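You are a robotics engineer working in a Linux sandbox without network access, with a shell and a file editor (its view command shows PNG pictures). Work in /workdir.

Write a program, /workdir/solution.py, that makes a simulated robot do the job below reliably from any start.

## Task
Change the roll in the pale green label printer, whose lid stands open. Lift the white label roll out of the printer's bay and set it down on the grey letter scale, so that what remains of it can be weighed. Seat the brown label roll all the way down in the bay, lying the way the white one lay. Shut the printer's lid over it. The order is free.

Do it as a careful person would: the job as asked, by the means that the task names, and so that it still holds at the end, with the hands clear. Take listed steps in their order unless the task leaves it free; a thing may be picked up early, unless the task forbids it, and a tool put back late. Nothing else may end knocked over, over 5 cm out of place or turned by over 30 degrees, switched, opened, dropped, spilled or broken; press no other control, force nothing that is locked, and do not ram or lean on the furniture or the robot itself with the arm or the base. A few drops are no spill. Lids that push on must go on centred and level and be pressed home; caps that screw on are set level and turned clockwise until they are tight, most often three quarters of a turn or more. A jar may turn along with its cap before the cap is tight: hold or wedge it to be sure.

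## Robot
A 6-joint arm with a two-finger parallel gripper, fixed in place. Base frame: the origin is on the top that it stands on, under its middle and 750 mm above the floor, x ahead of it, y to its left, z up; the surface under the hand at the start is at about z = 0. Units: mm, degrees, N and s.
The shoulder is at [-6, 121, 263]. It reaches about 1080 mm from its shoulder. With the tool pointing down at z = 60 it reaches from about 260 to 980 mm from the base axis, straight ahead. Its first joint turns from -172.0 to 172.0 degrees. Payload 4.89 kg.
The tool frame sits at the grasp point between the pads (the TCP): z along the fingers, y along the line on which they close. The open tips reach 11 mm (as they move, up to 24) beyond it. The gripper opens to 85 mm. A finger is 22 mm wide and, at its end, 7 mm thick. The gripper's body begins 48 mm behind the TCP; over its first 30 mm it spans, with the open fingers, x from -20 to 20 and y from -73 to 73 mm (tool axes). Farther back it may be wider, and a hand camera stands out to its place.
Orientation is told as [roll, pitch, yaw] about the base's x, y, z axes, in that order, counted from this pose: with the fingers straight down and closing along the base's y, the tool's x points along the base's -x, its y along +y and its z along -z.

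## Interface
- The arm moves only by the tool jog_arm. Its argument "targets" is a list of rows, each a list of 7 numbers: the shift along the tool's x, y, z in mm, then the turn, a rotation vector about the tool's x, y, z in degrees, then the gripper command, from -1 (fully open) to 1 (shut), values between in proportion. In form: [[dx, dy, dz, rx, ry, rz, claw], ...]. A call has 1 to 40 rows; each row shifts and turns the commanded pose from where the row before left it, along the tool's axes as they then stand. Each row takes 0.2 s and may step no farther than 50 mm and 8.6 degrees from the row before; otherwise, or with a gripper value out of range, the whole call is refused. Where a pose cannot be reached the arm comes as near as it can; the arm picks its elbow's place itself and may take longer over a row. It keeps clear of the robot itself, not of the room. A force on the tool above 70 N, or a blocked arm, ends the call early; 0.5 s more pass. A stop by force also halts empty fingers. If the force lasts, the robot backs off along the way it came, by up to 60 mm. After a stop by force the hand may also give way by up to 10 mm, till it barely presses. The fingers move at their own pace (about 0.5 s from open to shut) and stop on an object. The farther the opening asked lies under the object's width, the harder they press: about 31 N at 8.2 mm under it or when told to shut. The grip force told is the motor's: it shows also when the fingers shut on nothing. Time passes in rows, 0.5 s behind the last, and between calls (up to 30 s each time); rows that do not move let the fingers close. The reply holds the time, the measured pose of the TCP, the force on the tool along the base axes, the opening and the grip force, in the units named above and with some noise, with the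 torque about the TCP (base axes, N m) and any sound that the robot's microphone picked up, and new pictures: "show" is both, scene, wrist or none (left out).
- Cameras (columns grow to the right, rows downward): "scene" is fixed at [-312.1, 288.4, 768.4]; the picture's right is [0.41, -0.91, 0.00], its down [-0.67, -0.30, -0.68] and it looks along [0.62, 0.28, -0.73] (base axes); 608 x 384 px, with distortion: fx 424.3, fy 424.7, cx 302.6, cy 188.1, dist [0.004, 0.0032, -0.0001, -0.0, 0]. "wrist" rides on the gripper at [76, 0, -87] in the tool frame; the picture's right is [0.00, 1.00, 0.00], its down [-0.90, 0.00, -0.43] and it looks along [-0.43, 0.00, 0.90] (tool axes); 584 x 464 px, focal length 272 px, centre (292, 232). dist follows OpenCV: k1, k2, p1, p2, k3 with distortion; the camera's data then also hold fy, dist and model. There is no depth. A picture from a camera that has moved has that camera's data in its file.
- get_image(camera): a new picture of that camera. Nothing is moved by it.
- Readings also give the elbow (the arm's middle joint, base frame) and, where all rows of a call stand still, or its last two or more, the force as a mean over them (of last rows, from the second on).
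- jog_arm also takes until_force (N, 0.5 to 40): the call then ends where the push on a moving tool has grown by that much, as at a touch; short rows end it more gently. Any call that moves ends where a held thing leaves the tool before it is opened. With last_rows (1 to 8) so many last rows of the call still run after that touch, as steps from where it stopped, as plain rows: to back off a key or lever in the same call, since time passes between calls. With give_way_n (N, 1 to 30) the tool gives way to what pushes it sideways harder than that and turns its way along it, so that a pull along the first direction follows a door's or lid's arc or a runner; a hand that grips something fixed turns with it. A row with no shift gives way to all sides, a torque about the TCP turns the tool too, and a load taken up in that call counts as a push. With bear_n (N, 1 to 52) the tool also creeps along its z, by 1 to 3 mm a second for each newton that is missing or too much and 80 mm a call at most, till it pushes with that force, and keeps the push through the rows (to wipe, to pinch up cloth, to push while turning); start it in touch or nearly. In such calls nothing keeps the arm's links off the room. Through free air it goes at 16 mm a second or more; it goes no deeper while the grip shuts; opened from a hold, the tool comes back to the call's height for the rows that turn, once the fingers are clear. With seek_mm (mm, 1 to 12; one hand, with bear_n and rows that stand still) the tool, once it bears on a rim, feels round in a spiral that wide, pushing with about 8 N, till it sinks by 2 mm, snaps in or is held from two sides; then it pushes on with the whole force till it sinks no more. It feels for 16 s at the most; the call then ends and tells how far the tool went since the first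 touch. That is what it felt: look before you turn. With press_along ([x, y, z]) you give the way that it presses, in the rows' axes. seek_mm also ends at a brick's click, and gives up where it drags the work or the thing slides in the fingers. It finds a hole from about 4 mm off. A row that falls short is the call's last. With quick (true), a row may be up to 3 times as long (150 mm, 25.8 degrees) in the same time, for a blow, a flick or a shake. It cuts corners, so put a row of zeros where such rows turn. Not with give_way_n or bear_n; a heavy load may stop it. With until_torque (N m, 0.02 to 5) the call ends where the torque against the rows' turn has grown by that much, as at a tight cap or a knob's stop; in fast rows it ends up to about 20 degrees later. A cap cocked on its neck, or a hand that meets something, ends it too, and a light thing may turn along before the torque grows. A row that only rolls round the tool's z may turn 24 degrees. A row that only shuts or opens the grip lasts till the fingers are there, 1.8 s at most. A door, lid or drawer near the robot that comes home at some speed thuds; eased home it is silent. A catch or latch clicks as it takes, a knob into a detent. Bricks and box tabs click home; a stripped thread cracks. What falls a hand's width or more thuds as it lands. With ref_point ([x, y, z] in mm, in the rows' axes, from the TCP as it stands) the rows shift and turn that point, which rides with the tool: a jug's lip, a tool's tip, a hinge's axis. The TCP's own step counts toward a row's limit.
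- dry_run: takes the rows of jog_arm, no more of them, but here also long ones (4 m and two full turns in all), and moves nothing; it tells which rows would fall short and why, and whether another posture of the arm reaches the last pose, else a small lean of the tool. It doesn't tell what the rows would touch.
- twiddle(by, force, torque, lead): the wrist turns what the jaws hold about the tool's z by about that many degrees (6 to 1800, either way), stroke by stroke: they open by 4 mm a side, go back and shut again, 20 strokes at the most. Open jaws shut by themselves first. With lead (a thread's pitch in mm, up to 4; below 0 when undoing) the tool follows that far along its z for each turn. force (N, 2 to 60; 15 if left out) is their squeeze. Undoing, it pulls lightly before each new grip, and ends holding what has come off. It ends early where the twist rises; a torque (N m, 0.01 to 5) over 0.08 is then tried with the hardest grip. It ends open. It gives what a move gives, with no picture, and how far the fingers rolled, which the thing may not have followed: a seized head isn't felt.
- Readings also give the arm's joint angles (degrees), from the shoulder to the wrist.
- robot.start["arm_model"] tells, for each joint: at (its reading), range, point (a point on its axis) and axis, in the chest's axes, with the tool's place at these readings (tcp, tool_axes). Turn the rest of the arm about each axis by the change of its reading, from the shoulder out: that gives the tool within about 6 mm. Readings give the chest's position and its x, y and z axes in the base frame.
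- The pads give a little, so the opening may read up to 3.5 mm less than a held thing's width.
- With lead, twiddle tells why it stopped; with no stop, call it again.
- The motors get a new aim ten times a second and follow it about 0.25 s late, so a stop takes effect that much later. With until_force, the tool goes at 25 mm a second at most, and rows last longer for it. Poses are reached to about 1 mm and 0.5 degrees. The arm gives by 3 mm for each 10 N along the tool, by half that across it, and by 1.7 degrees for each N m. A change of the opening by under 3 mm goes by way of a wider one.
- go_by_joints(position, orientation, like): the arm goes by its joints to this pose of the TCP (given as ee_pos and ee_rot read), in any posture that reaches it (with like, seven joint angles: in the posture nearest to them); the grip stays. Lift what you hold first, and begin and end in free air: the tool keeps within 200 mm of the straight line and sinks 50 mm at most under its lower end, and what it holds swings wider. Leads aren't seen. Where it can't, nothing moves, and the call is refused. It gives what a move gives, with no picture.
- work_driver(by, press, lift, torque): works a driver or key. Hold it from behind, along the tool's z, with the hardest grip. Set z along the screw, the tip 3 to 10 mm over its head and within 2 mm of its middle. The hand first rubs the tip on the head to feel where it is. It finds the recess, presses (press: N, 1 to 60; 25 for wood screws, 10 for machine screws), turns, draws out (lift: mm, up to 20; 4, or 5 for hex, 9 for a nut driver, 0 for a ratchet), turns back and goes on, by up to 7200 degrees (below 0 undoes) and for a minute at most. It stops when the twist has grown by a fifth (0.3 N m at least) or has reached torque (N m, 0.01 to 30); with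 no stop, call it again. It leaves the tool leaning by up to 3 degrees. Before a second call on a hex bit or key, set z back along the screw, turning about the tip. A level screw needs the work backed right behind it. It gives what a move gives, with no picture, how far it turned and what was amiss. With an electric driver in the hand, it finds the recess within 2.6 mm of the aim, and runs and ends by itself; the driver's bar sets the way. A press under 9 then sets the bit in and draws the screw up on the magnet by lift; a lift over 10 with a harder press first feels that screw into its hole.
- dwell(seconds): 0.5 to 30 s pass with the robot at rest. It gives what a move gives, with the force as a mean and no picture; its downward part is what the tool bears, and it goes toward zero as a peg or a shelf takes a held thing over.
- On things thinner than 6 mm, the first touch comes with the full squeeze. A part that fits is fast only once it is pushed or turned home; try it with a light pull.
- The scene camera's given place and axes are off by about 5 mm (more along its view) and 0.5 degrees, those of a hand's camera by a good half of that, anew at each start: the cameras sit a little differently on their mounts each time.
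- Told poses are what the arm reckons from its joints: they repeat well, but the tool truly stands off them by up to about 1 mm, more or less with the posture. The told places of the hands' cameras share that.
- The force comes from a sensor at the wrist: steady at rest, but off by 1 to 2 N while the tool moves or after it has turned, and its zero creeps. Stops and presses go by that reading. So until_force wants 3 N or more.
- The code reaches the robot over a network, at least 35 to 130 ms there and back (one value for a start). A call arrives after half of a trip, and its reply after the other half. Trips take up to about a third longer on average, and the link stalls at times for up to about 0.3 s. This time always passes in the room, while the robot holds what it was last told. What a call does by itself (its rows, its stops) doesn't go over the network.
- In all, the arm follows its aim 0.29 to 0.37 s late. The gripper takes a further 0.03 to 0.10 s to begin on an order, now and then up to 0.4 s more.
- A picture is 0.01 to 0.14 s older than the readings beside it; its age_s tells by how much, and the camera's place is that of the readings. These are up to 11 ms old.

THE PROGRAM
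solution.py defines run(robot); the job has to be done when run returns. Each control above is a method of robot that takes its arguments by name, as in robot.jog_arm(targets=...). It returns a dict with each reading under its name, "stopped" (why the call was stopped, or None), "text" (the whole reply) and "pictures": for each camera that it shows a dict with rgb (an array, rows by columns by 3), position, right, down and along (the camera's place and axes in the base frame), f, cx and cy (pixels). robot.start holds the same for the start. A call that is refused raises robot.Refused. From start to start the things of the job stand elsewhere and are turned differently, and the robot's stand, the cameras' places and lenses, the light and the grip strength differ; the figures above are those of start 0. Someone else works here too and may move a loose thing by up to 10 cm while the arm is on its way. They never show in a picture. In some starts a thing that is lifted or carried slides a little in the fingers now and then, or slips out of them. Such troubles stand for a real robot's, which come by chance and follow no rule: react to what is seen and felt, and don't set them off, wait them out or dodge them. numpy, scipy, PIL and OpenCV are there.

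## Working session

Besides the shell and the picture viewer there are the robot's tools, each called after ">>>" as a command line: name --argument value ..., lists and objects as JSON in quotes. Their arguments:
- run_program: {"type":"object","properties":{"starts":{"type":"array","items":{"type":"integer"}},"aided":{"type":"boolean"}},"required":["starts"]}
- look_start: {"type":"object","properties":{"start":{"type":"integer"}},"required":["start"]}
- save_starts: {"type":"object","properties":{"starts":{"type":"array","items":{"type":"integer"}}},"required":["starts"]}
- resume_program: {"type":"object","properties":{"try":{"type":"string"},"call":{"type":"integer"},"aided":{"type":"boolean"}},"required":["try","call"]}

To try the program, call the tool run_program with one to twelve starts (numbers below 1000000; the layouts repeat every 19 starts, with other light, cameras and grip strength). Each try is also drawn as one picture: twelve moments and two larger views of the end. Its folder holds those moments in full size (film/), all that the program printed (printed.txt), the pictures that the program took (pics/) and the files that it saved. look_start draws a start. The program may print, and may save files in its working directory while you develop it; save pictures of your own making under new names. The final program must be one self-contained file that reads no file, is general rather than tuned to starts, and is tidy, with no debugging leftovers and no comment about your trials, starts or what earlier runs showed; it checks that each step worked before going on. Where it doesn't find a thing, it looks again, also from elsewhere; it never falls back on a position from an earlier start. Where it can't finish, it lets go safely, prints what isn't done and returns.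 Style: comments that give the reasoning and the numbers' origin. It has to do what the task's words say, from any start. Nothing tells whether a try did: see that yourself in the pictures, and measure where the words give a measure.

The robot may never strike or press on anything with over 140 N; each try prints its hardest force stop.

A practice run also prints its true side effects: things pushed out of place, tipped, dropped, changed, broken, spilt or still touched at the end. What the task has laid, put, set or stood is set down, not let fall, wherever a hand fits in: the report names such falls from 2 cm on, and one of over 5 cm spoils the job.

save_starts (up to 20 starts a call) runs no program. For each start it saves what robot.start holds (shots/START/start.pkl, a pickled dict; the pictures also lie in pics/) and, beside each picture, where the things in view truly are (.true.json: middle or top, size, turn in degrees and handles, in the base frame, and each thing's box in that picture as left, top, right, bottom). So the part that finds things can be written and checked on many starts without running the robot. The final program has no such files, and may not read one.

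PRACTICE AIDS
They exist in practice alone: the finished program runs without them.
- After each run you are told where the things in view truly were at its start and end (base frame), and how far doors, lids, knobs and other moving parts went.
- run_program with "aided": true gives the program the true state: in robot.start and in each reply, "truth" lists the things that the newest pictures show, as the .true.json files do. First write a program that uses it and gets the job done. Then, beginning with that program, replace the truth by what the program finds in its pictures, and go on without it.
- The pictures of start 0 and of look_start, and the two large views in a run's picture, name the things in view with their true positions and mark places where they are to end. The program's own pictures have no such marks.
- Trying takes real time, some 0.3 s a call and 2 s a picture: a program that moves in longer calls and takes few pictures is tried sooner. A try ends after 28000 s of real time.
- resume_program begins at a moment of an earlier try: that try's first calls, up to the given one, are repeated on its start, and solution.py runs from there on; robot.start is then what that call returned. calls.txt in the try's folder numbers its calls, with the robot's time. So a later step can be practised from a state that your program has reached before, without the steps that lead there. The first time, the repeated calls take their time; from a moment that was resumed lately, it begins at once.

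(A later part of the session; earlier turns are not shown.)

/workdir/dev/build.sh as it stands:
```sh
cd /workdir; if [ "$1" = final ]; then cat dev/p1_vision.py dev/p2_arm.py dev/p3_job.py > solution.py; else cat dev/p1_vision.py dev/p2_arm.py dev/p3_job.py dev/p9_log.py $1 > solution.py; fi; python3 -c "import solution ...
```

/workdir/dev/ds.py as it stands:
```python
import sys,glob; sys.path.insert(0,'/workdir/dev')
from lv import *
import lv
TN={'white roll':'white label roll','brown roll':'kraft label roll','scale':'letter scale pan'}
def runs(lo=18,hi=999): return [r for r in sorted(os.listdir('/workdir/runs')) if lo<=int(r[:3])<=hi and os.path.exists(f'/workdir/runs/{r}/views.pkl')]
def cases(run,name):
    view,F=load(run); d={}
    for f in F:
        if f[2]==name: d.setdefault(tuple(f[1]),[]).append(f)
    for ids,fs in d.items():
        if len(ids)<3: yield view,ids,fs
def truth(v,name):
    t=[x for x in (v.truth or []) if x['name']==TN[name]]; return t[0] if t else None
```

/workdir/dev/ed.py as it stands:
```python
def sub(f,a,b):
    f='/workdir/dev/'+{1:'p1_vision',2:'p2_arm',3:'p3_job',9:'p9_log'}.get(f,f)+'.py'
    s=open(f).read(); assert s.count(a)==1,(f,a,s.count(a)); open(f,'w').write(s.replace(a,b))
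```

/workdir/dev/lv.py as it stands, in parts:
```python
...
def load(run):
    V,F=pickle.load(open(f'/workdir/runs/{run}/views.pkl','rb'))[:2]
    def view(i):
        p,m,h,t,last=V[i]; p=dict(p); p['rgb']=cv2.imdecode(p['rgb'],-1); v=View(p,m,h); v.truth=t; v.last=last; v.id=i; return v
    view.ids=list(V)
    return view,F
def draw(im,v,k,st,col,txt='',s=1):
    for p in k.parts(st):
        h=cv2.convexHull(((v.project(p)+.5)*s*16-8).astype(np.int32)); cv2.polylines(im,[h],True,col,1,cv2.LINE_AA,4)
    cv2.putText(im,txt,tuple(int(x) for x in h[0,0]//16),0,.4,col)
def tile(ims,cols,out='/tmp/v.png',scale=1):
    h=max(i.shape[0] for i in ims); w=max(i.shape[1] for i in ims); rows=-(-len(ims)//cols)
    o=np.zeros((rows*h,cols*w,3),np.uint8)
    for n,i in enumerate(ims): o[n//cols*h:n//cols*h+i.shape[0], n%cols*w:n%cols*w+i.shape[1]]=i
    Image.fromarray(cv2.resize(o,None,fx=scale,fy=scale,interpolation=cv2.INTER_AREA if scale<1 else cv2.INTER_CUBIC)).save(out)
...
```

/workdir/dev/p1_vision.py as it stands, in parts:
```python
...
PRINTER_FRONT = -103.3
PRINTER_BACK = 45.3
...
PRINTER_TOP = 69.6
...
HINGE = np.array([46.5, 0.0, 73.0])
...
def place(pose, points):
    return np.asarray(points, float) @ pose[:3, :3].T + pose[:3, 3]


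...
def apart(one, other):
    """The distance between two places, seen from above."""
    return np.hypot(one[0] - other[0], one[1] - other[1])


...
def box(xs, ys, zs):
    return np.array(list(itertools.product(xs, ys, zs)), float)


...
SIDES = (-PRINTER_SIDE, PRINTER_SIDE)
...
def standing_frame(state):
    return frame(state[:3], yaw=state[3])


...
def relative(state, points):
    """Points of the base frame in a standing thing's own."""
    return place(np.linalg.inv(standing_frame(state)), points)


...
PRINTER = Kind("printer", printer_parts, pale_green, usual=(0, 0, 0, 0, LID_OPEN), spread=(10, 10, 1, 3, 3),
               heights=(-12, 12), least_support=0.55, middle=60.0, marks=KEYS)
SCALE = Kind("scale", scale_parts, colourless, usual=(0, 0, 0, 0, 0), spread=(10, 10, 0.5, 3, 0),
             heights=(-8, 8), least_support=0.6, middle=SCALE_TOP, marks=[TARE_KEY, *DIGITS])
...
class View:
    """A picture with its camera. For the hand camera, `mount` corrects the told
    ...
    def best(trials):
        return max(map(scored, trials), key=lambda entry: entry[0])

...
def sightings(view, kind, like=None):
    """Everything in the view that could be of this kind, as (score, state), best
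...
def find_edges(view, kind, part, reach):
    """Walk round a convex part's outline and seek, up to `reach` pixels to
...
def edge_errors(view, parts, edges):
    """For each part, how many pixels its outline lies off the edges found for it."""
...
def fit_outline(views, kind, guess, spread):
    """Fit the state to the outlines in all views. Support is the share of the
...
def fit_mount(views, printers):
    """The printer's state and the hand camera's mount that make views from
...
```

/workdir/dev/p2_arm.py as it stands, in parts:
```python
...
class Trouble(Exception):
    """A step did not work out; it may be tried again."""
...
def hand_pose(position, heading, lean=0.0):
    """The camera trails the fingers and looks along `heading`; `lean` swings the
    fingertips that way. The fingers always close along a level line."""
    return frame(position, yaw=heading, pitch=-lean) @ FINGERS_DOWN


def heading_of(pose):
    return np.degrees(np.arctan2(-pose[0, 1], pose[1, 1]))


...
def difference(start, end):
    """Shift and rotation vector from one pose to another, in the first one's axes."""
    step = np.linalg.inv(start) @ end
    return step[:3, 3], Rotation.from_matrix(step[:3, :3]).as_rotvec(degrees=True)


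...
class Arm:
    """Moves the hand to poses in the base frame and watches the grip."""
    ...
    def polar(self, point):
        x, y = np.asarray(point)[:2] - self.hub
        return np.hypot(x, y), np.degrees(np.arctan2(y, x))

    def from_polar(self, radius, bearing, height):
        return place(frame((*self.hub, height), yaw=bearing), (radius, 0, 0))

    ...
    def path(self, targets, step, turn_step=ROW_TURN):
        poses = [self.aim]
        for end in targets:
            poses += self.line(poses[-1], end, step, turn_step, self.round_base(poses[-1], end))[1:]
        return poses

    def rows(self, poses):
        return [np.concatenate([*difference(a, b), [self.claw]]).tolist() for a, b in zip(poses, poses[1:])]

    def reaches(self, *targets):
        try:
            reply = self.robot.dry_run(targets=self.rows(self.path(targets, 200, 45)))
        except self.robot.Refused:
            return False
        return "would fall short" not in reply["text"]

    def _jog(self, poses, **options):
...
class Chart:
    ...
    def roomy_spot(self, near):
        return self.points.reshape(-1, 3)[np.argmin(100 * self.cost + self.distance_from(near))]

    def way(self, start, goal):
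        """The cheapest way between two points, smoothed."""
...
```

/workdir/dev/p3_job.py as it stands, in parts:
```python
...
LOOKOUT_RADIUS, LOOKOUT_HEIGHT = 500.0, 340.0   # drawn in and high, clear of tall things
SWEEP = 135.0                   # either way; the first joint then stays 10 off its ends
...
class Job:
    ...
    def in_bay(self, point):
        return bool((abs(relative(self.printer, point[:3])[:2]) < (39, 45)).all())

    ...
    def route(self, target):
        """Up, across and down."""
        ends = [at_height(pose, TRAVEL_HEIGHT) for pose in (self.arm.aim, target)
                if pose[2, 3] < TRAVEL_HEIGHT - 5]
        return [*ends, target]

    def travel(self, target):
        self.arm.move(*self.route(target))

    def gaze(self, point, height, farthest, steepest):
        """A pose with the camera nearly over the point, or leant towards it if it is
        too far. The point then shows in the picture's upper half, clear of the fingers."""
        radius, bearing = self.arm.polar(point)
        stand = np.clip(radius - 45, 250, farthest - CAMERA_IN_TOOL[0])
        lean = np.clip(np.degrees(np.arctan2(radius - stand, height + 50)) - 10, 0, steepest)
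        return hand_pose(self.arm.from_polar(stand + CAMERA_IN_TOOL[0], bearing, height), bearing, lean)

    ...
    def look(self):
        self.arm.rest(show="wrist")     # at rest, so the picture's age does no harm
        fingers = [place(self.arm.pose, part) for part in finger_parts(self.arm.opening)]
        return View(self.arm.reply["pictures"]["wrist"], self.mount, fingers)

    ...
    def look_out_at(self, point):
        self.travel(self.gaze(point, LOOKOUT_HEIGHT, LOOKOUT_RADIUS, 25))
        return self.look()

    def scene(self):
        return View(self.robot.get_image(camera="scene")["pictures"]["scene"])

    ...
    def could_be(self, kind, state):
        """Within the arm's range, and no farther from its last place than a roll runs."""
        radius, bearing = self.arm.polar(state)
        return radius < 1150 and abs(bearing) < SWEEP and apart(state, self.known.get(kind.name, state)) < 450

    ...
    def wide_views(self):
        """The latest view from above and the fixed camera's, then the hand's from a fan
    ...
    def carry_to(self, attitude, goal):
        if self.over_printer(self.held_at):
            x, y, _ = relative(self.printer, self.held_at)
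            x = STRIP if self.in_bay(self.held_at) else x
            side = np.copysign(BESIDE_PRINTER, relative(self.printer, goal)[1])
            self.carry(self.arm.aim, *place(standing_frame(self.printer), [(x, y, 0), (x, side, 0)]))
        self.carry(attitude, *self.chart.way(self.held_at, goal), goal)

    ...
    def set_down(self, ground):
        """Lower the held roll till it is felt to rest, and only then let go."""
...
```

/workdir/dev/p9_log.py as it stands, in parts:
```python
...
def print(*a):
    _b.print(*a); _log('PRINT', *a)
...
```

View /tmp/v.png

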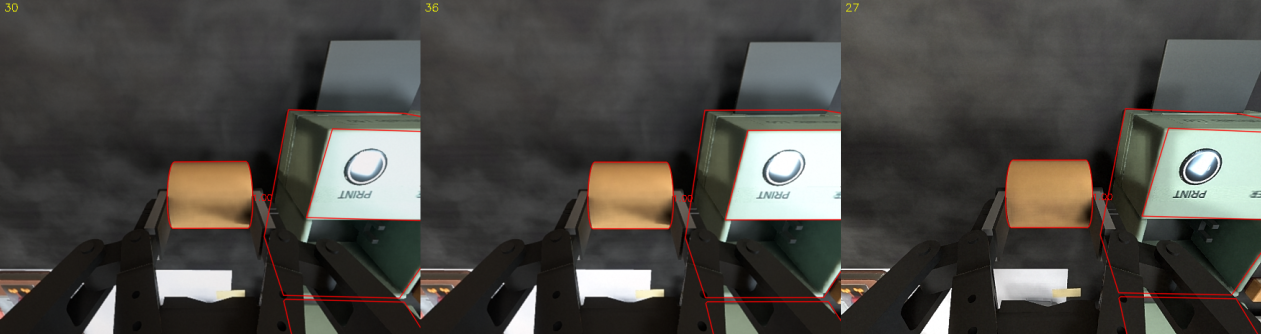

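```bash
cd /workdir && cat > /tmp/t8.py <<'EOF'
import sys; sys.path.insert(0,'/workdir/dev')
from ds import *
for run,i in (('023_start13',36),('023_start14',30),('023_start15',27),('023_start17',45),('023_start18',33),('023_start18',4),('023_start14',4),('023_start14',3)):
    view,F=load(run); v=view(i); f=max([f for f in F if f[1]==[i] and f[2]=='printer'],key=lambda f:f[5][0]); out=[]
    for zb in (0,1,2,3,4,5,6,7):
        part=place(standing_frame(f[4]),box((PRINTER_FRONT,PRINTER_BACK),SIDES,(zb,PRINTER_TOP)))
        e=find_edges(v,PRINTER,part,5); er=edge_errors(v,[part],[e])[0]; low=((e.first%2==0)&(e.second%2==0))[e.clear]
        out.append('%d:%.1f(%d)'%(zb,np.median(er[low]) if low.any() else 99,low.sum()))
    print(run,i,*out)
EOF
python3 /tmp/t8.py;  python3 - <<'EOF'
import sys; sys.path.insert(0,'/workdir/dev')
from lv import *
view,F=load('023_start13'); v=view(36); f=max([f for f in F if f[1]==[36] and f[2]=='printer'],key=lambda f:f[5][0])
im=cv2.resize((255*(v.rgb/255)**.6).astype(np.uint8),None,fx=3,fy=3,interpolation=cv2.INTER_CUBIC); draw(im,v,PRINTER,f[4],(255,0,0),'',3); tile([im[420:900,1080:]],1)
EOF
```

```text
023_start13 36 0:3.7(65) 1:3.2(63) 2:2.5(45) 3:2.2(54) 4:1.7(56) 5:1.0(62) 6:0.7(71) 7:0.7(82)
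023_start14 30 0:4.2(76) 1:3.7(54) 2:3.2(45) 3:2.7(46) 4:2.2(58) 5:1.7(67) 6:2.0(83) 7:1.4(84)
023_start15 27 0:3.5(46) 1:3.0(46) 2:2.2(47) 3:1.9(44) 4:1.5(48) 5:1.0(67) 6:0.9(72) 7:0.7(79)
023_start17 45 0:3.5(63) 1:3.0(52) 2:2.5(51) 3:2.0(47) 4:1.5(48) 5:1.2(65) 6:1.2(80) 7:1.0(80)
023_start18 33 0:3.5(50) 1:3.0(49) 2:2.7(64) 3:2.2(64) 4:1.9(74) 5:1.6(80) 6:1.0(79) 7:0.7(81)
023_start18 4 0:1.0(50) 1:0.9(50) 2:0.7(50) 3:0.5(50) 4:0.2(51) 5:0.2(51) 6:0.0(51) 7:-0.2(51)
023_start14 4 0:1.2(50) 1:1.1(50) 2:1.0(50) 3:0.7(50) 4:0.5(50) 5:0.5(50) 6:0.2(51) 7:0.0(51)
023_start14 3 0:1.2(51) 1:1.0(50) 2:0.7(51) 3:0.7(51) 4:0.5(51) 5:0.5(51) 6:0.2(51) 7:0.0(52)
```

View /tmp/v.png

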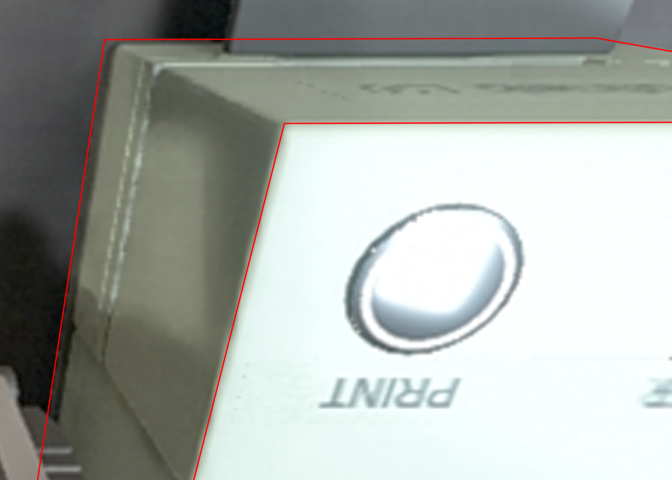

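```bash
cd /workdir && cat > /tmp/t9.py <<'EOF'
import sys; sys.path.insert(0,'/workdir/dev')
from ds import *
from multiprocessing import Pool
def work(run):
    view,F=load(run); log=open(f'/workdir/runs/{run}/log.txt').read().splitlines(); o=[]
    ids=lambda key:[int(l.split('[')[1].split(']')[0]) for l in log if key in l and 'FIT' in l and ' printer ' in l]
    for zb in (0,6.5):
        lv.BODY_SHAPE=box((PRINTER_FRONT,PRINTER_BACK),SIDES,(zb,PRINTER_TOP))
        vs=[view(i) for i in ids('recognise<take_bearings')]; st=[max([f for f in F if f[1]==[v.id]],key=lambda f:f[5][0])[4] for v in vs]
        fit,m=fit_mount(vs,st); t=[x for x in vs[0].truth if x['name']=='label printer lid'][0]
        sup=[]
        for i in ids('confirm<'):
            g=[f for f in F if f[1]==[i] and f[2]=='printer'][0][3]; f=fit_outline([view(i)],PRINTER,g,PRINTER.spread); sup.append(round(f.support,2))
        o.append('%.2f %s %s'%(fit.support,np.round(relative(fit.state,t['pivot'])-HINGE,1),' '.join(map(str,sup))))
    return run+' '+' | '.join(o)
with Pool(2) as p: print(*p.map(work,runs(22),1),sep='\n')
EOF
python3 /tmp/t9.py
```

```text
022_start10 0.94 [ 0.   1.4 -0.1] 1.0 0.99 | 0.95 [-0.   1.4 -0. ] 1.0 0.99
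022_start11 0.91 [-1.4 -0.3 -0.1] 0.99 0.99 | 0.91 [-1.4 -0.4  0. ] 0.99 0.99
022_start12 0.91 [ 0.4  1.5 -0. ] 0.99 0.99 | 0.92 [ 0.3  1.6 -0. ] 0.99 0.99
022_start6 0.91 [0.6 0.1 0.1] 0.99 0.99 | 0.91 [0.6 0.  0.1] 0.99 0.99
022_start8 0.97 [ 0.3 -0.6  0.1] 1.0 1.0 | 0.97 [ 0.2 -0.4  0.1] 1.0 1.0
022_start9 0.93 [-1.1 -0.3  0.2] 0.99 0.99 | 0.93 [-1.2 -0.4  0.2] 0.99 0.99
023_start13 0.93 [ 0.3  0.6 -0.1] 0.5 0.99 0.99 0.98 | 0.93 [ 0.3  0.5 -0.1] 0.98 0.99 0.99 0.98
023_start14 0.93 [-0.7 -1.6  0. ] 0.99 0.99 0.99 | 0.93 [-0.7 -1.7  0. ] 1.0 0.99 0.99
023_start15 0.95 [ 0.1 -0.5 -0.2] 0.99 0.99 0.99 | 0.95 [ 0.1 -0.3 -0.2] 0.99 0.99 0.99
023_start16 0.90 [-0.4  0.7  0.2] 0.96 0.99 0.99 | 0.91 [-0.4  0.7  0.2] 0.97 0.99 0.99
023_start17 0.93 [ 0.3 -1.3 -0.2] 1.0 0.99 0.99 | 0.93 [ 0.3 -1.3 -0.2] 1.0 0.99 0.99
023_start18 0.91 [-0.8 -1.2  0.2] 0.46 0.98 0.99 0.99 | 0.91 [-0.9 -1.4  0.3] 0.98 0.97 0.99 0.99
```

```bash
cd /workdir && python3 - <<'EOF'
import sys; sys.path.insert(0,'dev')
from ed import sub
sub(1,'SIDES, (0, PRINTER_TOP))','SIDES, (PRINTER_FOOT, PRINTER_TOP))')
sub(1,'''PRINTER_TOP = 69.6
''','''PRINTER_FOOT = 6.5              # below this the case is rounded under
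PRINTER_TOP = 69.6
''')
sub(3,'''        if self.in_bay(roll):                   # share the room between roll and walls
            off_middle = np.clip(relative(self.printer, roll[:3])[1], -4, 4)
''','''        if self.in_bay(roll):                   # give the walls up to half of the fingers' play
            off_middle = np.clip(relative(self.printer, roll[:3])[1], -3, 3)
''')
sub(3,'''        """Lay the held roll flat on the nearest roomy spot."""
        spot, yaw = self.chart.roomy_spot(self.held_at), heading_of(self.arm.aim @ self.in_hand)
''','''        """Lay the held roll flat on a roomy spot close by, which the upright hand reaches."""
        radius, bearing = self.arm.polar(self.held_at)
        spot = self.chart.roomy_spot(self.arm.from_polar(np.clip(radius, 350, 780), bearing, 0))
        yaw = heading_of(self.arm.aim @ self.in_hand)
''')
sub(3,'''                self.carry_to(pose, spot)
                self.set_down(0.0)
                return
        raise Trouble("there is no room within reach to lay the roll down")
''','''                self.carry_to(pose, spot)
                break
        self.set_down(0.0)
''')
sub(3,'''        """The latest view from above and the fixed camera's, then the hand's from a fan
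        of lookouts; after each, the fixed camera's again, as the arm may have been in its way."""
        yield from self.overhead[-1:]
        yield self.scene()
''','''        """The hand's latest view from above, then its views from a fan of lookouts;
        with each, the fixed camera's anew, as the arm may have been in its way."""
        yield [*self.overhead[-1:], self.scene()]
''')
sub(3,'''            yield self.look_out_at(self.arm.from_polar(520, np.clip(middle + swing, -SWEEP, SWEEP), 0))
            yield self.scene()
''','''            bearing = np.clip(middle + swing, -SWEEP, SWEEP)
            yield [self.look_out_at(self.arm.from_polar(520, bearing, 0)), self.scene()]
''')
sub(3,'''        for view in self.wide_views():
            for score, state in [seen for seen in sightings(view, kind) if self.could_be(kind, seen[1])][:3]:
''','''        for views in self.wide_views():
            found = [seen for view in views for seen in sightings(view, kind) if self.could_be(kind, seen[1])]
            for score, state in best_first(found)[:4]:
''')
sub(1,'in sorted(found, key=lambda entry: -entry[0]):','in best_first(found):')
sub(1,'sorted(guesses, key=lambda entry: -entry[0])[:10]','best_first(guesses)[:10]')
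sub(1,'''    def best(trials):
        return max(map(scored, trials), key=lambda entry: entry[0])

''','')
sub(1,'score, state = best(turned)','score, state = best_first(map(scored, turned))[0]')
sub(1,'score, state = best(state + step * moves)','score, state = best_first(map(scored, state + step * moves))[0]')
sub(1,'''def match_blob(''','''def best_first(scored):
    return sorted(scored, key=lambda entry: -entry[0])


def match_blob(''')
EOF
cat > dev/fake3.py <<'EOF'

# ===== dev only: blind scene camera
def _scene(self):
    p = dict(self.robot.get_image(camera="scene")["pictures"]["scene"]); p['rgb'] = np.full_like(p['rgb'], 40); return View(p)
Job.scene = _scene
EOF
bash dev/build.sh dev/fake3.py
```

```text
(no output)
```

>>> run_program --starts '[26,27]' --aided true

```text
start 26: the program ran to its end; ended at 242 s after 128 calls; force stops 0; side effects: none; picture: runs/024_start26/film.png
truly, at the start (base frame, mm): white label roll middle [69.0, 750.0, 34.0], turned -90.0 degrees; letter scale pan top [383.0, 980.0, 18.0], turned -90.0 degrees; kraft label roll middle [59.0, 439.0, 24.0], turned -30.0 degrees; roll bay top [69.0, 750.0, 8.0], turned -90.0 degrees; label printer lid middle [127.0, 750.0, 117.0], turned to 105.0 degrees (shut 0.0, open 105.0); metal feather bookmark middle [346.0, 376.0, 16.0], turned -90.0 degrees; bird bookmark middle [252.0, 384.0, 15.0], turned -90.0 degrees; heart corner bookmark middle [331.0, 315.0, 16.0], turned -90.0 degrees; wrapped notebook middle [274.0, 349.0, 8.0], turned -90.0 degrees; zebra bookmark middle [233.0, 328.0, 15.0], turned -90.0 degrees; highlighter cap middle [393.0, 394.0, 6.0], turned -90.0 degrees; highlighter cap middle [409.0, 393.0, 6.0], turned -90.0 degrees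; highlighter middle [393.0, 341.0, 6.0], turned -90.0 degrees; highlighter middle [409.0, 339.0, 6.0], turned -90.0 degrees; stylus pen middle [425.0, 344.0, 6.0], turned -90.0 degrees; glitter washi tape middle [399.0, 253.0, 20.0], turned -83.0 degrees
truly, at the end (base frame, mm): white label roll middle [386.0, 983.0, 42.0], turned -18.0 degrees; letter scale pan top [383.0, 980.0, 18.0], turned -90.0 degrees; label printer lid middle [70.0, 750.0, 73.0], turned to -0.0 degrees (shut 0.0, open 105.0); label printer plug middle [240.0, 720.0, 22.0], turned -90.0 degrees; letter scale tare button middle [279.0, 925.0, 19.0], slid to -0.0 (shut 0.0, open 2.0); label printer cord middle [173.0, 748.0, 34.0]; ink pad middle [400.0, 832.0, 8.0], turned -90.0 degrees; rubber stamp middle [200.0, 940.0, 39.0], turned -90.0 degrees; ink pad middle [400.0, 716.0, 8.0], turned -90.0 degrees; letter scale middle [365.0, 980.0, 9.0], turned -90.0 degrees; tape dispenser middle [310.0, 615.0, 36.0], turned -4.0 degrees; glue stick middle [535.0, 720.0, 49.0], turned -90.0 degrees; stapler arm middle [205.0, 1089.0, 41.0], turned to -0.0 degrees (shut 0.0, open 9.0); stapler middle [205.0, 1090.0, 16.0], turned -84.0 degrees; label printer middle [16.0, 750.0, 35.0], turned -90.0 degrees; printer power key middle [-12.0, 775.0, 70.0], slid to -0.0 (shut 0.0, open 2.0)
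truly, parts that move: label printer lid turns from 0 (shut) to 105 (open) degrees: 105 at the start, -0 to 105 on the way, -0 at the end; print key slides from 0 (shut) to 2 (open) mm: -0 at the start, -0 to -0 on the way, -0 at the end; printer power key slides from 0 (shut) to 2 (open) mm: -0 at the start, -0 to -0 on the way, -0 at the end; letter scale tare button slides from 0 (shut) to 2 (open) mm: -0 at the start, -0 to -0 on the way, -0 at the end; stapler arm turns from 0 (shut) to 9 (open) degrees: -0 at the start, -0 to -0 on the way, -0 at the end; tapes drawer slides from 0 (shut) to 110 (open) mm: 0 at the start, 0 to 0 on the way, 0 at the end; erasers drawer slides from 0 (shut) to 110 (open) mm: 0 at the start, 0 to 0 on the way, 0 at the end
done: white roll on the scale
done: brown roll seated
done: lid shut

start 27: the program ran to its end; ended at 260 s after 139 calls; force stops 0; side effects: none; picture: runs/024_start27/film.png
truly, at the start (base frame, mm): white label roll middle [750.0, -68.0, 34.0], turned -180.0 degrees; letter scale pan top [980.0, -383.0, 18.0], turned 180.0 degrees; kraft label roll middle [400.0, 34.0, 24.0], turned -138.0 degrees; roll bay top [750.0, -68.0, 8.0], turned -180.0 degrees; label printer lid middle [750.0, -127.0, 117.0], turned to 105.0 degrees (shut 0.0, open 105.0); bird bookmark middle [385.0, -252.0, 15.0], turned 180.0 degrees; zebra bookmark middle [329.0, -233.0, 15.0], turned 180.0 degrees; wrapped notebook middle [349.0, -274.0, 8.0], turned 180.0 degrees; metal feather bookmark middle [377.0, -346.0, 16.0], turned 180.0 degrees; heart corner bookmark middle [315.0, -331.0, 16.0], turned 180.0 degrees; tape dispenser middle [615.0, -310.0, 36.0], turned -94.0 degrees; glitter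 pen middle [258.0, -268.0, 6.0], turned 90.0 degrees; pencil middle [268.0, -292.0, 4.0], turned 90.0 degrees; highlighter cap middle [394.0, -392.0, 6.0], turned 180.0 degrees; wrapped craft mat middle [211.0, -231.0, 1.0], turned 179.0 degrees; highlighter cap middle [393.0, -409.0, 6.0], turned 180.0 degrees
truly, at the end (base frame, mm): white label roll middle [750.0, -68.0, 34.0], turned -180.0 degrees; letter scale pan top [980.0, -383.0, 18.0], turned 180.0 degrees; kraft label roll middle [400.0, 34.0, 24.0], turned -138.0 degrees; roll bay top [750.0, -68.0, 8.0], turned -180.0 degrees; label printer lid middle [750.0, -127.0, 117.0], turned to 105.0 degrees (shut 0.0, open 105.0); brush marker cap middle [35.0, -627.0, 148.0], turned 89.0 degrees; brush marker cap middle [12.0, -623.0, 144.0], turned 88.0 degrees; slim highlighter cap middle [22.0, -617.0, 119.0], turned 88.0 degrees; book charm pen middle [-10.0, -602.0, 78.0], turned 106.0 degrees; brush marker middle [30.0, -606.0, 78.0], turned 89.0 degrees; brush marker middle [5.0, -604.0, 75.0], turned 88.0 degrees; gel pen middle [-33.0, -603.0, 74.0], turned 78.0 degrees; slim highlighter middle [16.0, -601.0, 63.0], turned 88.0 degrees; reading corner sign middle [102.0, -653.0, 58.0], turned 180.0 degrees; pen holder middle [0.0, -595.0, 40.0], turned 177.0 degrees; heart hair clip middle [97.0, -602.0, 22.0], turned -172.0 degrees
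truly, parts that move: label printer lid turns from 0 (shut) to 105 (open) degrees: 105 at the start, 105 to 105 on the way, 105 at the end; print key slides from 0 (shut) to 2 (open) mm: -0 at the start, -0 to -0 on the way, -0 at the end; printer power key slides from 0 (shut) to 2 (open) mm: -0 at the start, -0 to -0 on the way, -0 at the end; letter scale tare button slides from 0 (shut) to 2 (open) mm: -0 at the start, -0 to -0 on the way, -0 at the end; stapler arm turns from 0 (shut) to 9 (open) degrees: -0 at the start, -0 to -0 on the way, -0 at the end
a move fell short: out of reach
a move fell short: out of reach
a move fell short: out of reach
the scale is nowhere to be seen
NOT done: white roll on the scale
NOT done: brown roll seated
NOT done: lid shut
```

```bash
cd /workdir && grep -E "move<|FIT|PRINT" runs/024_start27/log.txt | grep -v take_bearings | sed -E 's/ F \[.*//; s/sup \[[^]]*\]//' | cut -c1-140 | tail -32; python3 - <<'EOF'
import sys; sys.path.insert(0,'/workdir/dev')
from lv import *
view,F=load('024_start27'); ims=[]
for i in view.ids[-16:]:
    v=view(i)
    if v.light.std()<8 or v.rgb.max()<60 or v.last['ee_pos'][2]<300: continue
    im=v.rgb.astype(np.uint8)
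    for s,st in sightings(v,SCALE): draw(im,v,SCALE,st,(255,0,0),'%.2f'%s)
    cv2.putText(im,str(i),(5,15),0,.5,(255,255,0)); ims.append(im)
tile(ims[:6],3,scale=.7)
EOF
```

```text
57 move<travel<look_out_at t 99.7 [-22, -192, 340] [0.1, -3.9, -5.8]
60 move<travel<look_out_at t 103.9 [-355, -272, 340] [-0.2, -3.5, 34.4]
63 move<travel<look_out_at t 107.8 [-547, -507, 341] [0.0, -25.3, 69.6]
65 move<travel<look_out_at t 114.9 [283, -345, 339] [0.2, -3.7, -45.4]
68 move<travel<look_out_at t 123.1 [-561, -542, 338] [-0.1, -3.9, 74.0]
71 move<travel<look_out_at t 132.5 [418, -660, 344] [0.0, -4.1, -85.5]
74 move<travel<look_out_at t 135.5 [402, -728, 344] [0.2, -9.4, -94.4]
PRINT a move fell short: out of reach
75 move<withdraw<attempt t 136.4 [402, -728, 344] [0.0, -9.3, -94.4]
76 move<travel<look_down_on t 142.4 [5, 31, 226] [0.2, 0.4, -6.0]
  FIT recognise<inspect<find [39] printer ok [749.5, -69.1, 0.3, 270.9, 105.0]  0.99 [[750.0, -115.0, 73.0], 105.0]
91 move<travel<look_out_at t 167.2 [-22, -192, 340] [0.2, -3.8, -5.6]
94 move<travel<look_out_at t 171.4 [-354, -273, 339] [-0.4, -3.7, 34.2]
97 move<travel<look_out_at t 177.3 [286, -343, 339] [0.2, -3.7, -45.5]
100 move<travel<look_out_at t 185.2 [-556, -548, 339] [0.0, -3.5, 74.2]
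103 move<travel<look_out_at t 194.4 [423, -657, 336] [0.1, -3.5, -85.8]
106 move<travel<look_out_at t 197.9 [408, -726, 337] [0.2, -9.1, -94.7]
PRINT a move fell short: out of reach
107 move<withdraw<attempt t 198.9 [408, -726, 337] [0.1, -9.2, -94.6]
108 move<travel<look_down_on t 204.8 [4, 31, 228] [-0.2, 0.2, -5.7]
  FIT recognise<inspect<find [55] printer ok [749.3, -69.1, 0.1, 270.5, 105.1]  0.99 [[750.0, -115.0, 73.0], 105.0]
123 move<travel<look_out_at t 229.2 [-19, -192, 340] [0.0, -4.0, -5.7]
126 move<travel<look_out_at t 233.3 [-352, -277, 340] [-0.4, -3.7, 34.3]
129 move<travel<look_out_at t 239.0 [288, -341, 338] [0.1, -3.4, -45.7]
132 move<travel<look_out_at t 247.1 [-552, -554, 337] [-0.3, -3.7, 74.3]
135 move<travel<look_out_at t 256.3 [426, -653, 339] [0.0, -3.9, -85.4]
PRINT the scale is nowhere to be seen
138 move<withdraw<attempt t 259.3 [427, -653, 339] [-0.2, -3.9, -85.4]
139 move<withdraw<attempt t 260.2 [427, -653, 339] [-0.2, -3.9, -85.4]
PRINT NOT done: white roll on the scale
PRINT NOT done: brown roll seated
PRINT NOT done: lid shut
```

View /tmp/v.png

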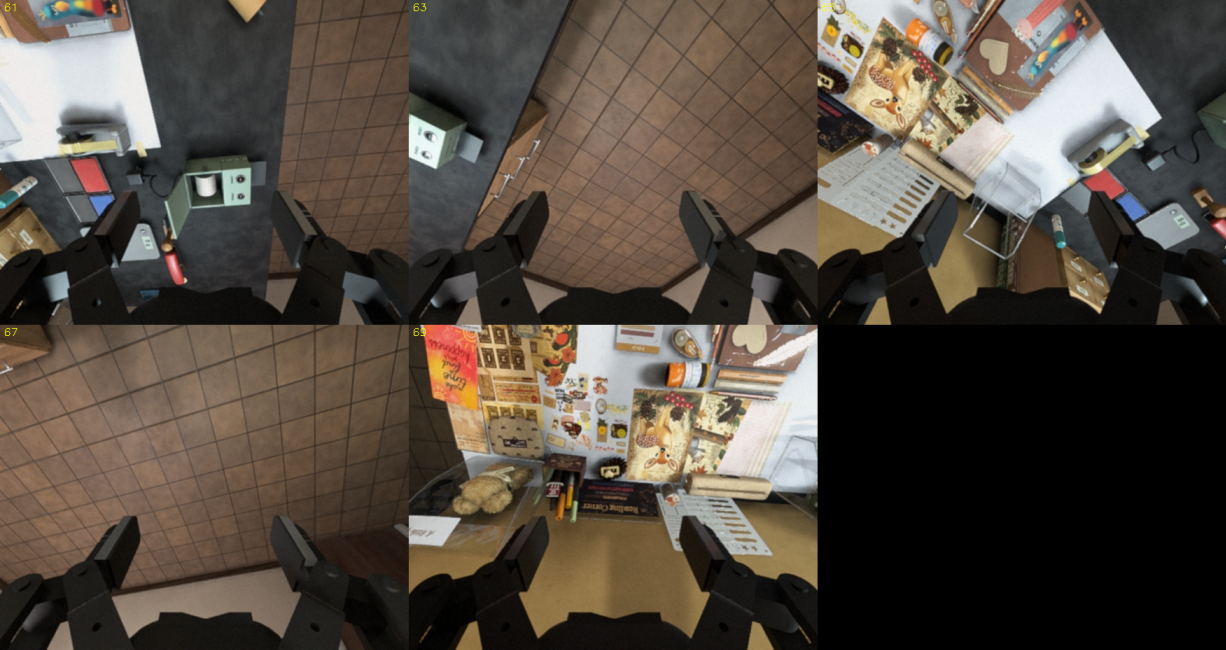

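```bash
cd /workdir && sed -n '70,76p' runs/024_start27/calls.txt | cut -c1-250; grep -E "^7[1-5] " runs/024_start27/log.txt; python3 - <<'EOF'
import sys; sys.path.insert(0,'/workdir/dev')
from lv import *
view,F=load('024_start27')
for i in view.ids:
    v=view(i)
    if v.rgb.max()>60 and v.last and v.last['ee_pos'][2]>300 and i<40: print(i,v.last['ee_pos'],[(round(s,2),np.round(st[:2]).tolist()) for s,st in sightings(v,SCALE)])
EOF
```

```text
70 124.2 s get_image
71 132.5 s jog_arm
72 133.4 s jog_arm
73 133.6 s get_image
74 135.5 s jog_arm
75 136.4 s jog_arm
76 142.4 s jog_arm
71 move<travel<look_out_at t 132.5 [418, -660, 344] [0.0, -4.1, -85.5] F [1.4, 2.7, -0.7] w 85.1 0.1  
72 rest<look<look_out_at t 133.4 [418, -660, 344] [-0.2, -4.1, -85.6] F [1.5, 2.7, -0.8] w 85.1 0.1  
74 move<travel<look_out_at t 135.5 [402, -728, 344] [0.2, -9.4, -94.4] F [1.4, 2.7, -0.6] w 85.1 0.1  
75 move<withdraw<attempt t 136.4 [402, -728, 344] [0.0, -9.3, -94.4] F [1.3, 2.5, -0.7] w 85.1 0.1  
2 [560.1, -0.0, 340.2] []
4 [557.6, -46.8, 339.7] [(np.float64(0.87), [978.0, -359.0])]
11 [557.4, -49.9, 339.6] []
13 [472.9, 281.4, 340.3] [(np.float64(0.58), [429.0, 972.0])]
15 [237.7, 467.0, 339.9] []
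16 [408.8, -358.3, 339.6] []
18 [195.9, 481.6, 339.8] []
20 [98.0, -498.3, 339.6] [(np.float64(0.55), [-387.0, -846.0])]
28 [558.1, -50.4, 340.2] []
30 [471.7, 280.8, 340.6] [(np.float64(0.57), [421.0, 976.0])]
32 [233.7, 468.6, 341.1] []
33 [410.9, -357.8, 339.3] []
35 [198.6, 481.8, 338.2] []
37 [97.7, -498.6, 344.3] [(np.float64(0.6), [-388.0, -842.0]), (np.float64(0.57), [67.0, -445.0])]
```

```bash
cd /workdir && cat > dev/x2.py <<'EOF'

def run(robot):
    arm = Arm.__new__(Arm); arm.robot = robot; arm.reply = robot.start; arm.hub = np.array([60., 0]); arm.aim = arm.pose
    arm.claw = -1; arm.held = None
    _b.print(robot.start['text'][-330:])
    for b, lean in ((-118, 25), (-118, 0), (-100, 0), (-60, 25)):
        t = hand_pose(arm.from_polar(500, b, 340), b, lean)
        _b.print(b, lean, robot.dry_run(targets=arm.rows(arm.path([t], 40)))['text'][:330])
    arm._jog(arm.path([hand_pose(arm.from_polar(500, -118, 340), -118, 25)], 40)); _b.print(arm.reply['text'][:700])
EOF
bash dev/build.sh dev/x2.py
```

```text
(no output)
```

>>> resume_program --try "024_start27" --call 72

```text
start 27: the program ran to its end; ended at 135 s after 5 calls; force stops 0; side effects: none; picture: runs/025_start27/film.png
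truly, at the start (base frame, mm): white label roll middle [750.0, -68.0, 34.0], turned -180.0 degrees; letter scale pan top [980.0, -383.0, 18.0], turned 180.0 degrees; kraft label roll middle [400.0, 34.0, 24.0], turned -138.0 degrees; roll bay top [750.0, -68.0, 8.0], turned -180.0 degrees; label printer lid middle [750.0, -127.0, 117.0], turned to 105.0 degrees (shut 0.0, open 105.0); bird bookmark middle [385.0, -252.0, 15.0], turned 180.0 degrees; zebra bookmark middle [329.0, -233.0, 15.0], turned 180.0 degrees; wrapped notebook middle [349.0, -274.0, 8.0], turned 180.0 degrees; metal feather bookmark middle [377.0, -346.0, 16.0], turned 180.0 degrees; heart corner bookmark middle [315.0, -331.0, 16.0], turned 180.0 degrees; tape dispenser middle [615.0, -310.0, 36.0], turned -94.0 degrees; glitter pen middle [258.0, -268.0, 6.0], turned 90.0 degrees; pencil middle [268.0, -292.0, 4.0], turned 90.0 degrees; highlighter cap middle [394.0, -392.0, 6.0], turned 180.0 degrees; wrapped craft mat middle [211.0, -231.0, 1.0], turned 179.0 degrees; highlighter cap middle [393.0, -409.0, 6.0], turned 180.0 degrees
truly, at the end (base frame, mm): white label roll middle [750.0, -68.0, 34.0], turned -180.0 degrees; letter scale pan top [980.0, -383.0, 18.0], turned 180.0 degrees; kraft label roll middle [400.0, 34.0, 24.0], turned -138.0 degrees; roll bay top [750.0, -68.0, 8.0], turned -180.0 degrees; label printer lid middle [750.0, -127.0, 117.0], turned to 105.0 degrees (shut 0.0, open 105.0); brush marker cap middle [35.0, -627.0, 148.0], turned 89.0 degrees; brush marker cap middle [12.0, -623.0, 144.0], turned 88.0 degrees; slim highlighter cap middle [22.0, -617.0, 119.0], turned 88.0 degrees; book charm pen middle [-10.0, -602.0, 78.0], turned 106.0 degrees;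 gel pen middle [-33.0, -603.0, 74.0], turned 78.0 degrees; brush marker middle [30.0, -606.0, 78.0], turned 89.0 degrees; brush marker middle [5.0, -604.0, 75.0], turned 88.0 degrees; slim highlighter middle [16.0, -601.0, 63.0], turned 88.0 degrees; pen holder middle [0.0, -595.0, 40.0], turned 177.0 degrees; sealed gift bag middle [-141.0, -632.0, 122.0], turned -180.0 degrees; rose sticker middle [36.0, -490.0, 1.0], its own corners [[49.0, -478.0, 0.0], [22.0, -478.0, 0.0], [22.0, -502.0, 1.0], [49.0, -502.0, 1.0]], 100% lying open
truly, parts that move: label printer lid turns from 0 (shut) to 105 (open) degrees: 105 at the start, 105 to 105 on the way, 105 at the end; print key slides from 0 (shut) to 2 (open) mm: -0 at the start, -0 to -0 on the way, -0 at the end; printer power key slides from 0 (shut) to 2 (open) mm: -0 at the start, -0 to -0 on the way, -0 at the end; letter scale tare button slides from 0 (shut) to 2 (open) mm: -0 at the start, -0 to -0 on the way, -0 at the end; stapler arm turns from 0 (shut) to 9 (open) degrees: -0 at the start, -0 to -0 on the way, -0 at the end
force: [1.35, 2.71, -0.63]
moment: [-0.33, 0.33, 0.03]
width: 85.1
finger_force: 0.1
joint angles: [-101.7, -1.7, 0.0, 107.9, 110.2, 89.1, -16.1]
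elbow: [69.0, 11.0, 687.9]
joints allow a turn about the tool's z of: [190.0, -160.0]
chest position: [-0.1, 0.0, 263.3]
chest axes: [[1.0, 0.0, 0.0], [0.0, 1.0, 0.0], [0.0, 0.0, 1.0]]
-118 25 would fall short: row 2, 3, 4, 5, 6, 7 (row 2: the arm would meet the robot's body; short by 10.0 mm and 1.0 degrees; no clear posture reaches the last pose from here; it does with the tool turned by [26.0, -14.0, 0.0] degrees about the base axes)
-118 0 would fall short: row 3, 4, 5, 6, 7 (row 3: the arm would meet the robot's body; short by 9.0 mm and 2.0 degrees; no clear posture reaches the last pose from here; it does with the tool turned by [13.0, -7.0, 0.0] degrees about the base axes)
-100 0 would fall short: row 4 (row 4: the arm would meet the robot's body; short by 9.0 mm and 0.0 degrees; another posture of the arm reaches the last pose)
-60 25 every row is in reach
time_s: 135.0
ee_pos: [29.7, -484.2, 343.8]
ee_rot: [0.1, -9.5, -94.2]
ft_force: [1.0, 2.8, -0.5]
moment: [-0.34, 0.27, 0.01]
width: 85.1
finger_force: 0.1
joint angles: [-111.1, -6.4, 0.0, 114.0, 116.7, 87.2, -16.7]
elbow: [84.0, 42.1, 685.0]
out of reach, approached as far as the arm can: row 2 (row 2: the arm would meet the robot's body; short by 10.0 mm and 1.0 degrees)
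joints allow a turn about the tool's z of: [190.0, -150.0]
chest position: [-0.1, 0.0, 263.3]
chest axes: [[1.0, 0.0, 0.0], [0.0, 1.0, 0.0], [0.0, 0.0, 1.0]]
```

```bash
cd /workdir && python3 - <<'EOF'
import sys; sys.path.insert(0,'dev')
from ed import sub
sub(2,'''    def _jog(self, poses, **options):
        try:''','''    def _jog(self, poses, **options):
        """Gives the reason if the move was stopped, else None."""
        try:''')
sub(2,'''        shift, turn = difference(poses[-1], self.pose)
        arrived = not self.reply["stopped"] and np.linalg.norm(shift) < 6 and np.linalg.norm(turn) < 3
        trust = 0.35 if arrived and np.linalg.norm(shift) < 1.5 else 1.0
''','''        stopped, (shift, turn) = self.reply["stopped"], difference(poses[-1], self.pose)
        off = max(np.linalg.norm(shift), 2 * np.linalg.norm(turn))
        trust = 1.0 if stopped or off > 1.5 else 0.35
''')
sub(2,'''in (self.reply["stopped"] or "")):''','''in (stopped or "")):''')
sub(2,'''        return arrived
''','''        if off > 10 and not stopped:            # over a metre of travel, reckoning errs by 5
            raise Trouble("a pose was out of reach")
        return stopped
''')
sub(2,'''            if not self._jog(poses[first:first + 41]):
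                raise Trouble(f"a move fell short: {self.reply['stopped'] or 'out of reach'}")''','''            if self._jog(poses[first:first + 41]):
                raise Trouble(f"a move was {self.reply['stopped']}")''')
sub(2,'''        return not all(self._jog(poses[first:first + 41], until_force=force)
                       for first in range(0, len(poses) - 1, 40))''','''        return any(self._jog(poses[first:first + 41], until_force=force) for first in range(0, len(poses) - 1, 40))''')
sub(3,'''        self.travel(self.gaze(point, LOOKOUT_HEIGHT, LOOKOUT_RADIUS, 25))
        return self.look()
''','''        """A list of the one view from afar; empty if the robot's own body is in the way."""
        lookout = self.gaze(point, LOOKOUT_HEIGHT, LOOKOUT_RADIUS, 25)
        if not self.arm.reaches(*self.route(lookout)):
            return []
        self.travel(lookout)
        return [self.look()]
''')
sub(3,'''        for swing in (0, 40, -40, 80, -80):
            bearing = np.clip(middle + swing, -SWEEP, SWEEP)
            yield [self.look_out_at(self.arm.from_polar(520, bearing, 0)), self.scene()]
''','''        for swing, radius in itertools.product((0, 30, -30, 60, -60, 90, -90), (900, 400)):
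            bearing = np.clip(middle + swing, -SWEEP, SWEEP)
            yield [*self.look_out_at(self.arm.from_polar(radius, bearing, 0)), self.scene()]
''')
sub(3,'''                    again = sightings(self.look_out_at(state), kind)
                    if not any(apart(state, other) < 45 for _, other in again):
''','''                    if not any(apart(state, other) < 45
                               for view in self.look_out_at(state) for _, other in sightings(view, kind)):
''')
EOF
bash dev/build.sh dev/fake3.py
```

```text
(no output)
```

>>> run_program --starts '[27]' --aided true

```text
start 27: the program ran to its end; ended at 312 s after 166 calls; force stops 0; side effects: none; picture: runs/026_start27/film.png
truly, at the start (base frame, mm): white label roll middle [750.0, -68.0, 34.0], turned -180.0 degrees; letter scale pan top [980.0, -383.0, 18.0], turned 180.0 degrees; kraft label roll middle [400.0, 34.0, 24.0], turned -138.0 degrees; roll bay top [750.0, -68.0, 8.0], turned -180.0 degrees; label printer lid middle [750.0, -127.0, 117.0], turned to 105.0 degrees (shut 0.0, open 105.0); bird bookmark middle [385.0, -252.0, 15.0], turned 180.0 degrees; zebra bookmark middle [329.0, -233.0, 15.0], turned 180.0 degrees; wrapped notebook middle [349.0, -274.0, 8.0], turned 180.0 degrees; metal feather bookmark middle [377.0, -346.0, 16.0], turned 180.0 degrees; heart corner bookmark middle [315.0, -331.0, 16.0], turned 180.0 degrees; tape dispenser middle [615.0, -310.0, 36.0], turned -94.0 degrees; glitter pen middle [258.0, -268.0, 6.0], turned 90.0 degrees; pencil middle [268.0, -292.0, 4.0], turned 90.0 degrees; highlighter cap middle [394.0, -392.0, 6.0], turned 180.0 degrees; wrapped craft mat middle [211.0, -231.0, 1.0], turned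 179.0 degrees; highlighter cap middle [393.0, -409.0, 6.0], turned 180.0 degrees
truly, at the end (base frame, mm): white label roll middle [976.0, -382.0, 42.0], turned -113.0 degrees; letter scale pan top [980.0, -383.0, 18.0], turned -180.0 degrees; label printer lid middle [750.0, -70.0, 73.0], turned to -0.0 degrees (shut 0.0, open 105.0); letter scale tare button middle [925.0, -279.0, 19.0], slid to -0.0 (shut 0.0, open 2.0); rubber stamp middle [940.0, -200.0, 39.0], turned 180.0 degrees; ink pad middle [832.0, -400.0, 8.0], turned 180.0 degrees; label printer plug middle [720.0, -240.0, 22.0], turned 180.0 degrees; label printer cord middle [748.0, -173.0, 34.0]; letter scale middle [980.0, -365.0, 9.0], turned -180.0 degrees; ink pad middle [716.0, -400.0, 8.0], turned 180.0 degrees; stapler arm middle [1089.0, -205.0, 41.0], turned to -0.0 degrees (shut 0.0, open 9.0); stapler middle [1090.0, -205.0, 16.0], turned -174.0 degrees; tape dispenser middle [615.0, -310.0, 36.0], turned -94.0 degrees; printer power key middle [775.0, 12.0, 70.0], slid to -0.0 (shut 0.0, open 2.0); label printer middle [750.0, -16.0, 35.0], turned 180.0 degrees; print key middle [725.0, 12.0, 70.0], slid to -0.0 (shut 0.0, open 2.0)
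truly, parts that move: label printer lid turns from 0 (shut) to 105 (open) degrees: 105 at the start, -0 to 105 on the way, -0 at the end; print key slides from 0 (shut) to 2 (open) mm: -0 at the start, -0 to -0 on the way, -0 at the end; printer power key slides from 0 (shut) to 2 (open) mm: -0 at the start, -0 to -0 on the way, -0 at the end; letter scale tare button slides from 0 (shut) to 2 (open) mm: -0 at the start, -0 to -0 on the way, -0 at the end; stapler arm turns from 0 (shut) to 9 (open) degrees: -0 at the start, -0 to -0 on the way, -0 at the end; tapes drawer slides from 0 (shut) to 110 (open) mm: 0 at the start, 0 to 0 on the way, 0 at the end; erasers drawer slides from 0 (shut) to 110 (open) mm: 0 at the start, 0 to 0 on the way, 0 at the end; clips drawer slides from 0 (shut) to 110 (open) mm: 0 at the start, 0 to 0 on the way, 0 at the end
the white roll slipped out of the fingers
the brown roll slipped out of the fingers
done: white roll on the scale
done: brown roll seated
done: lid shut
```

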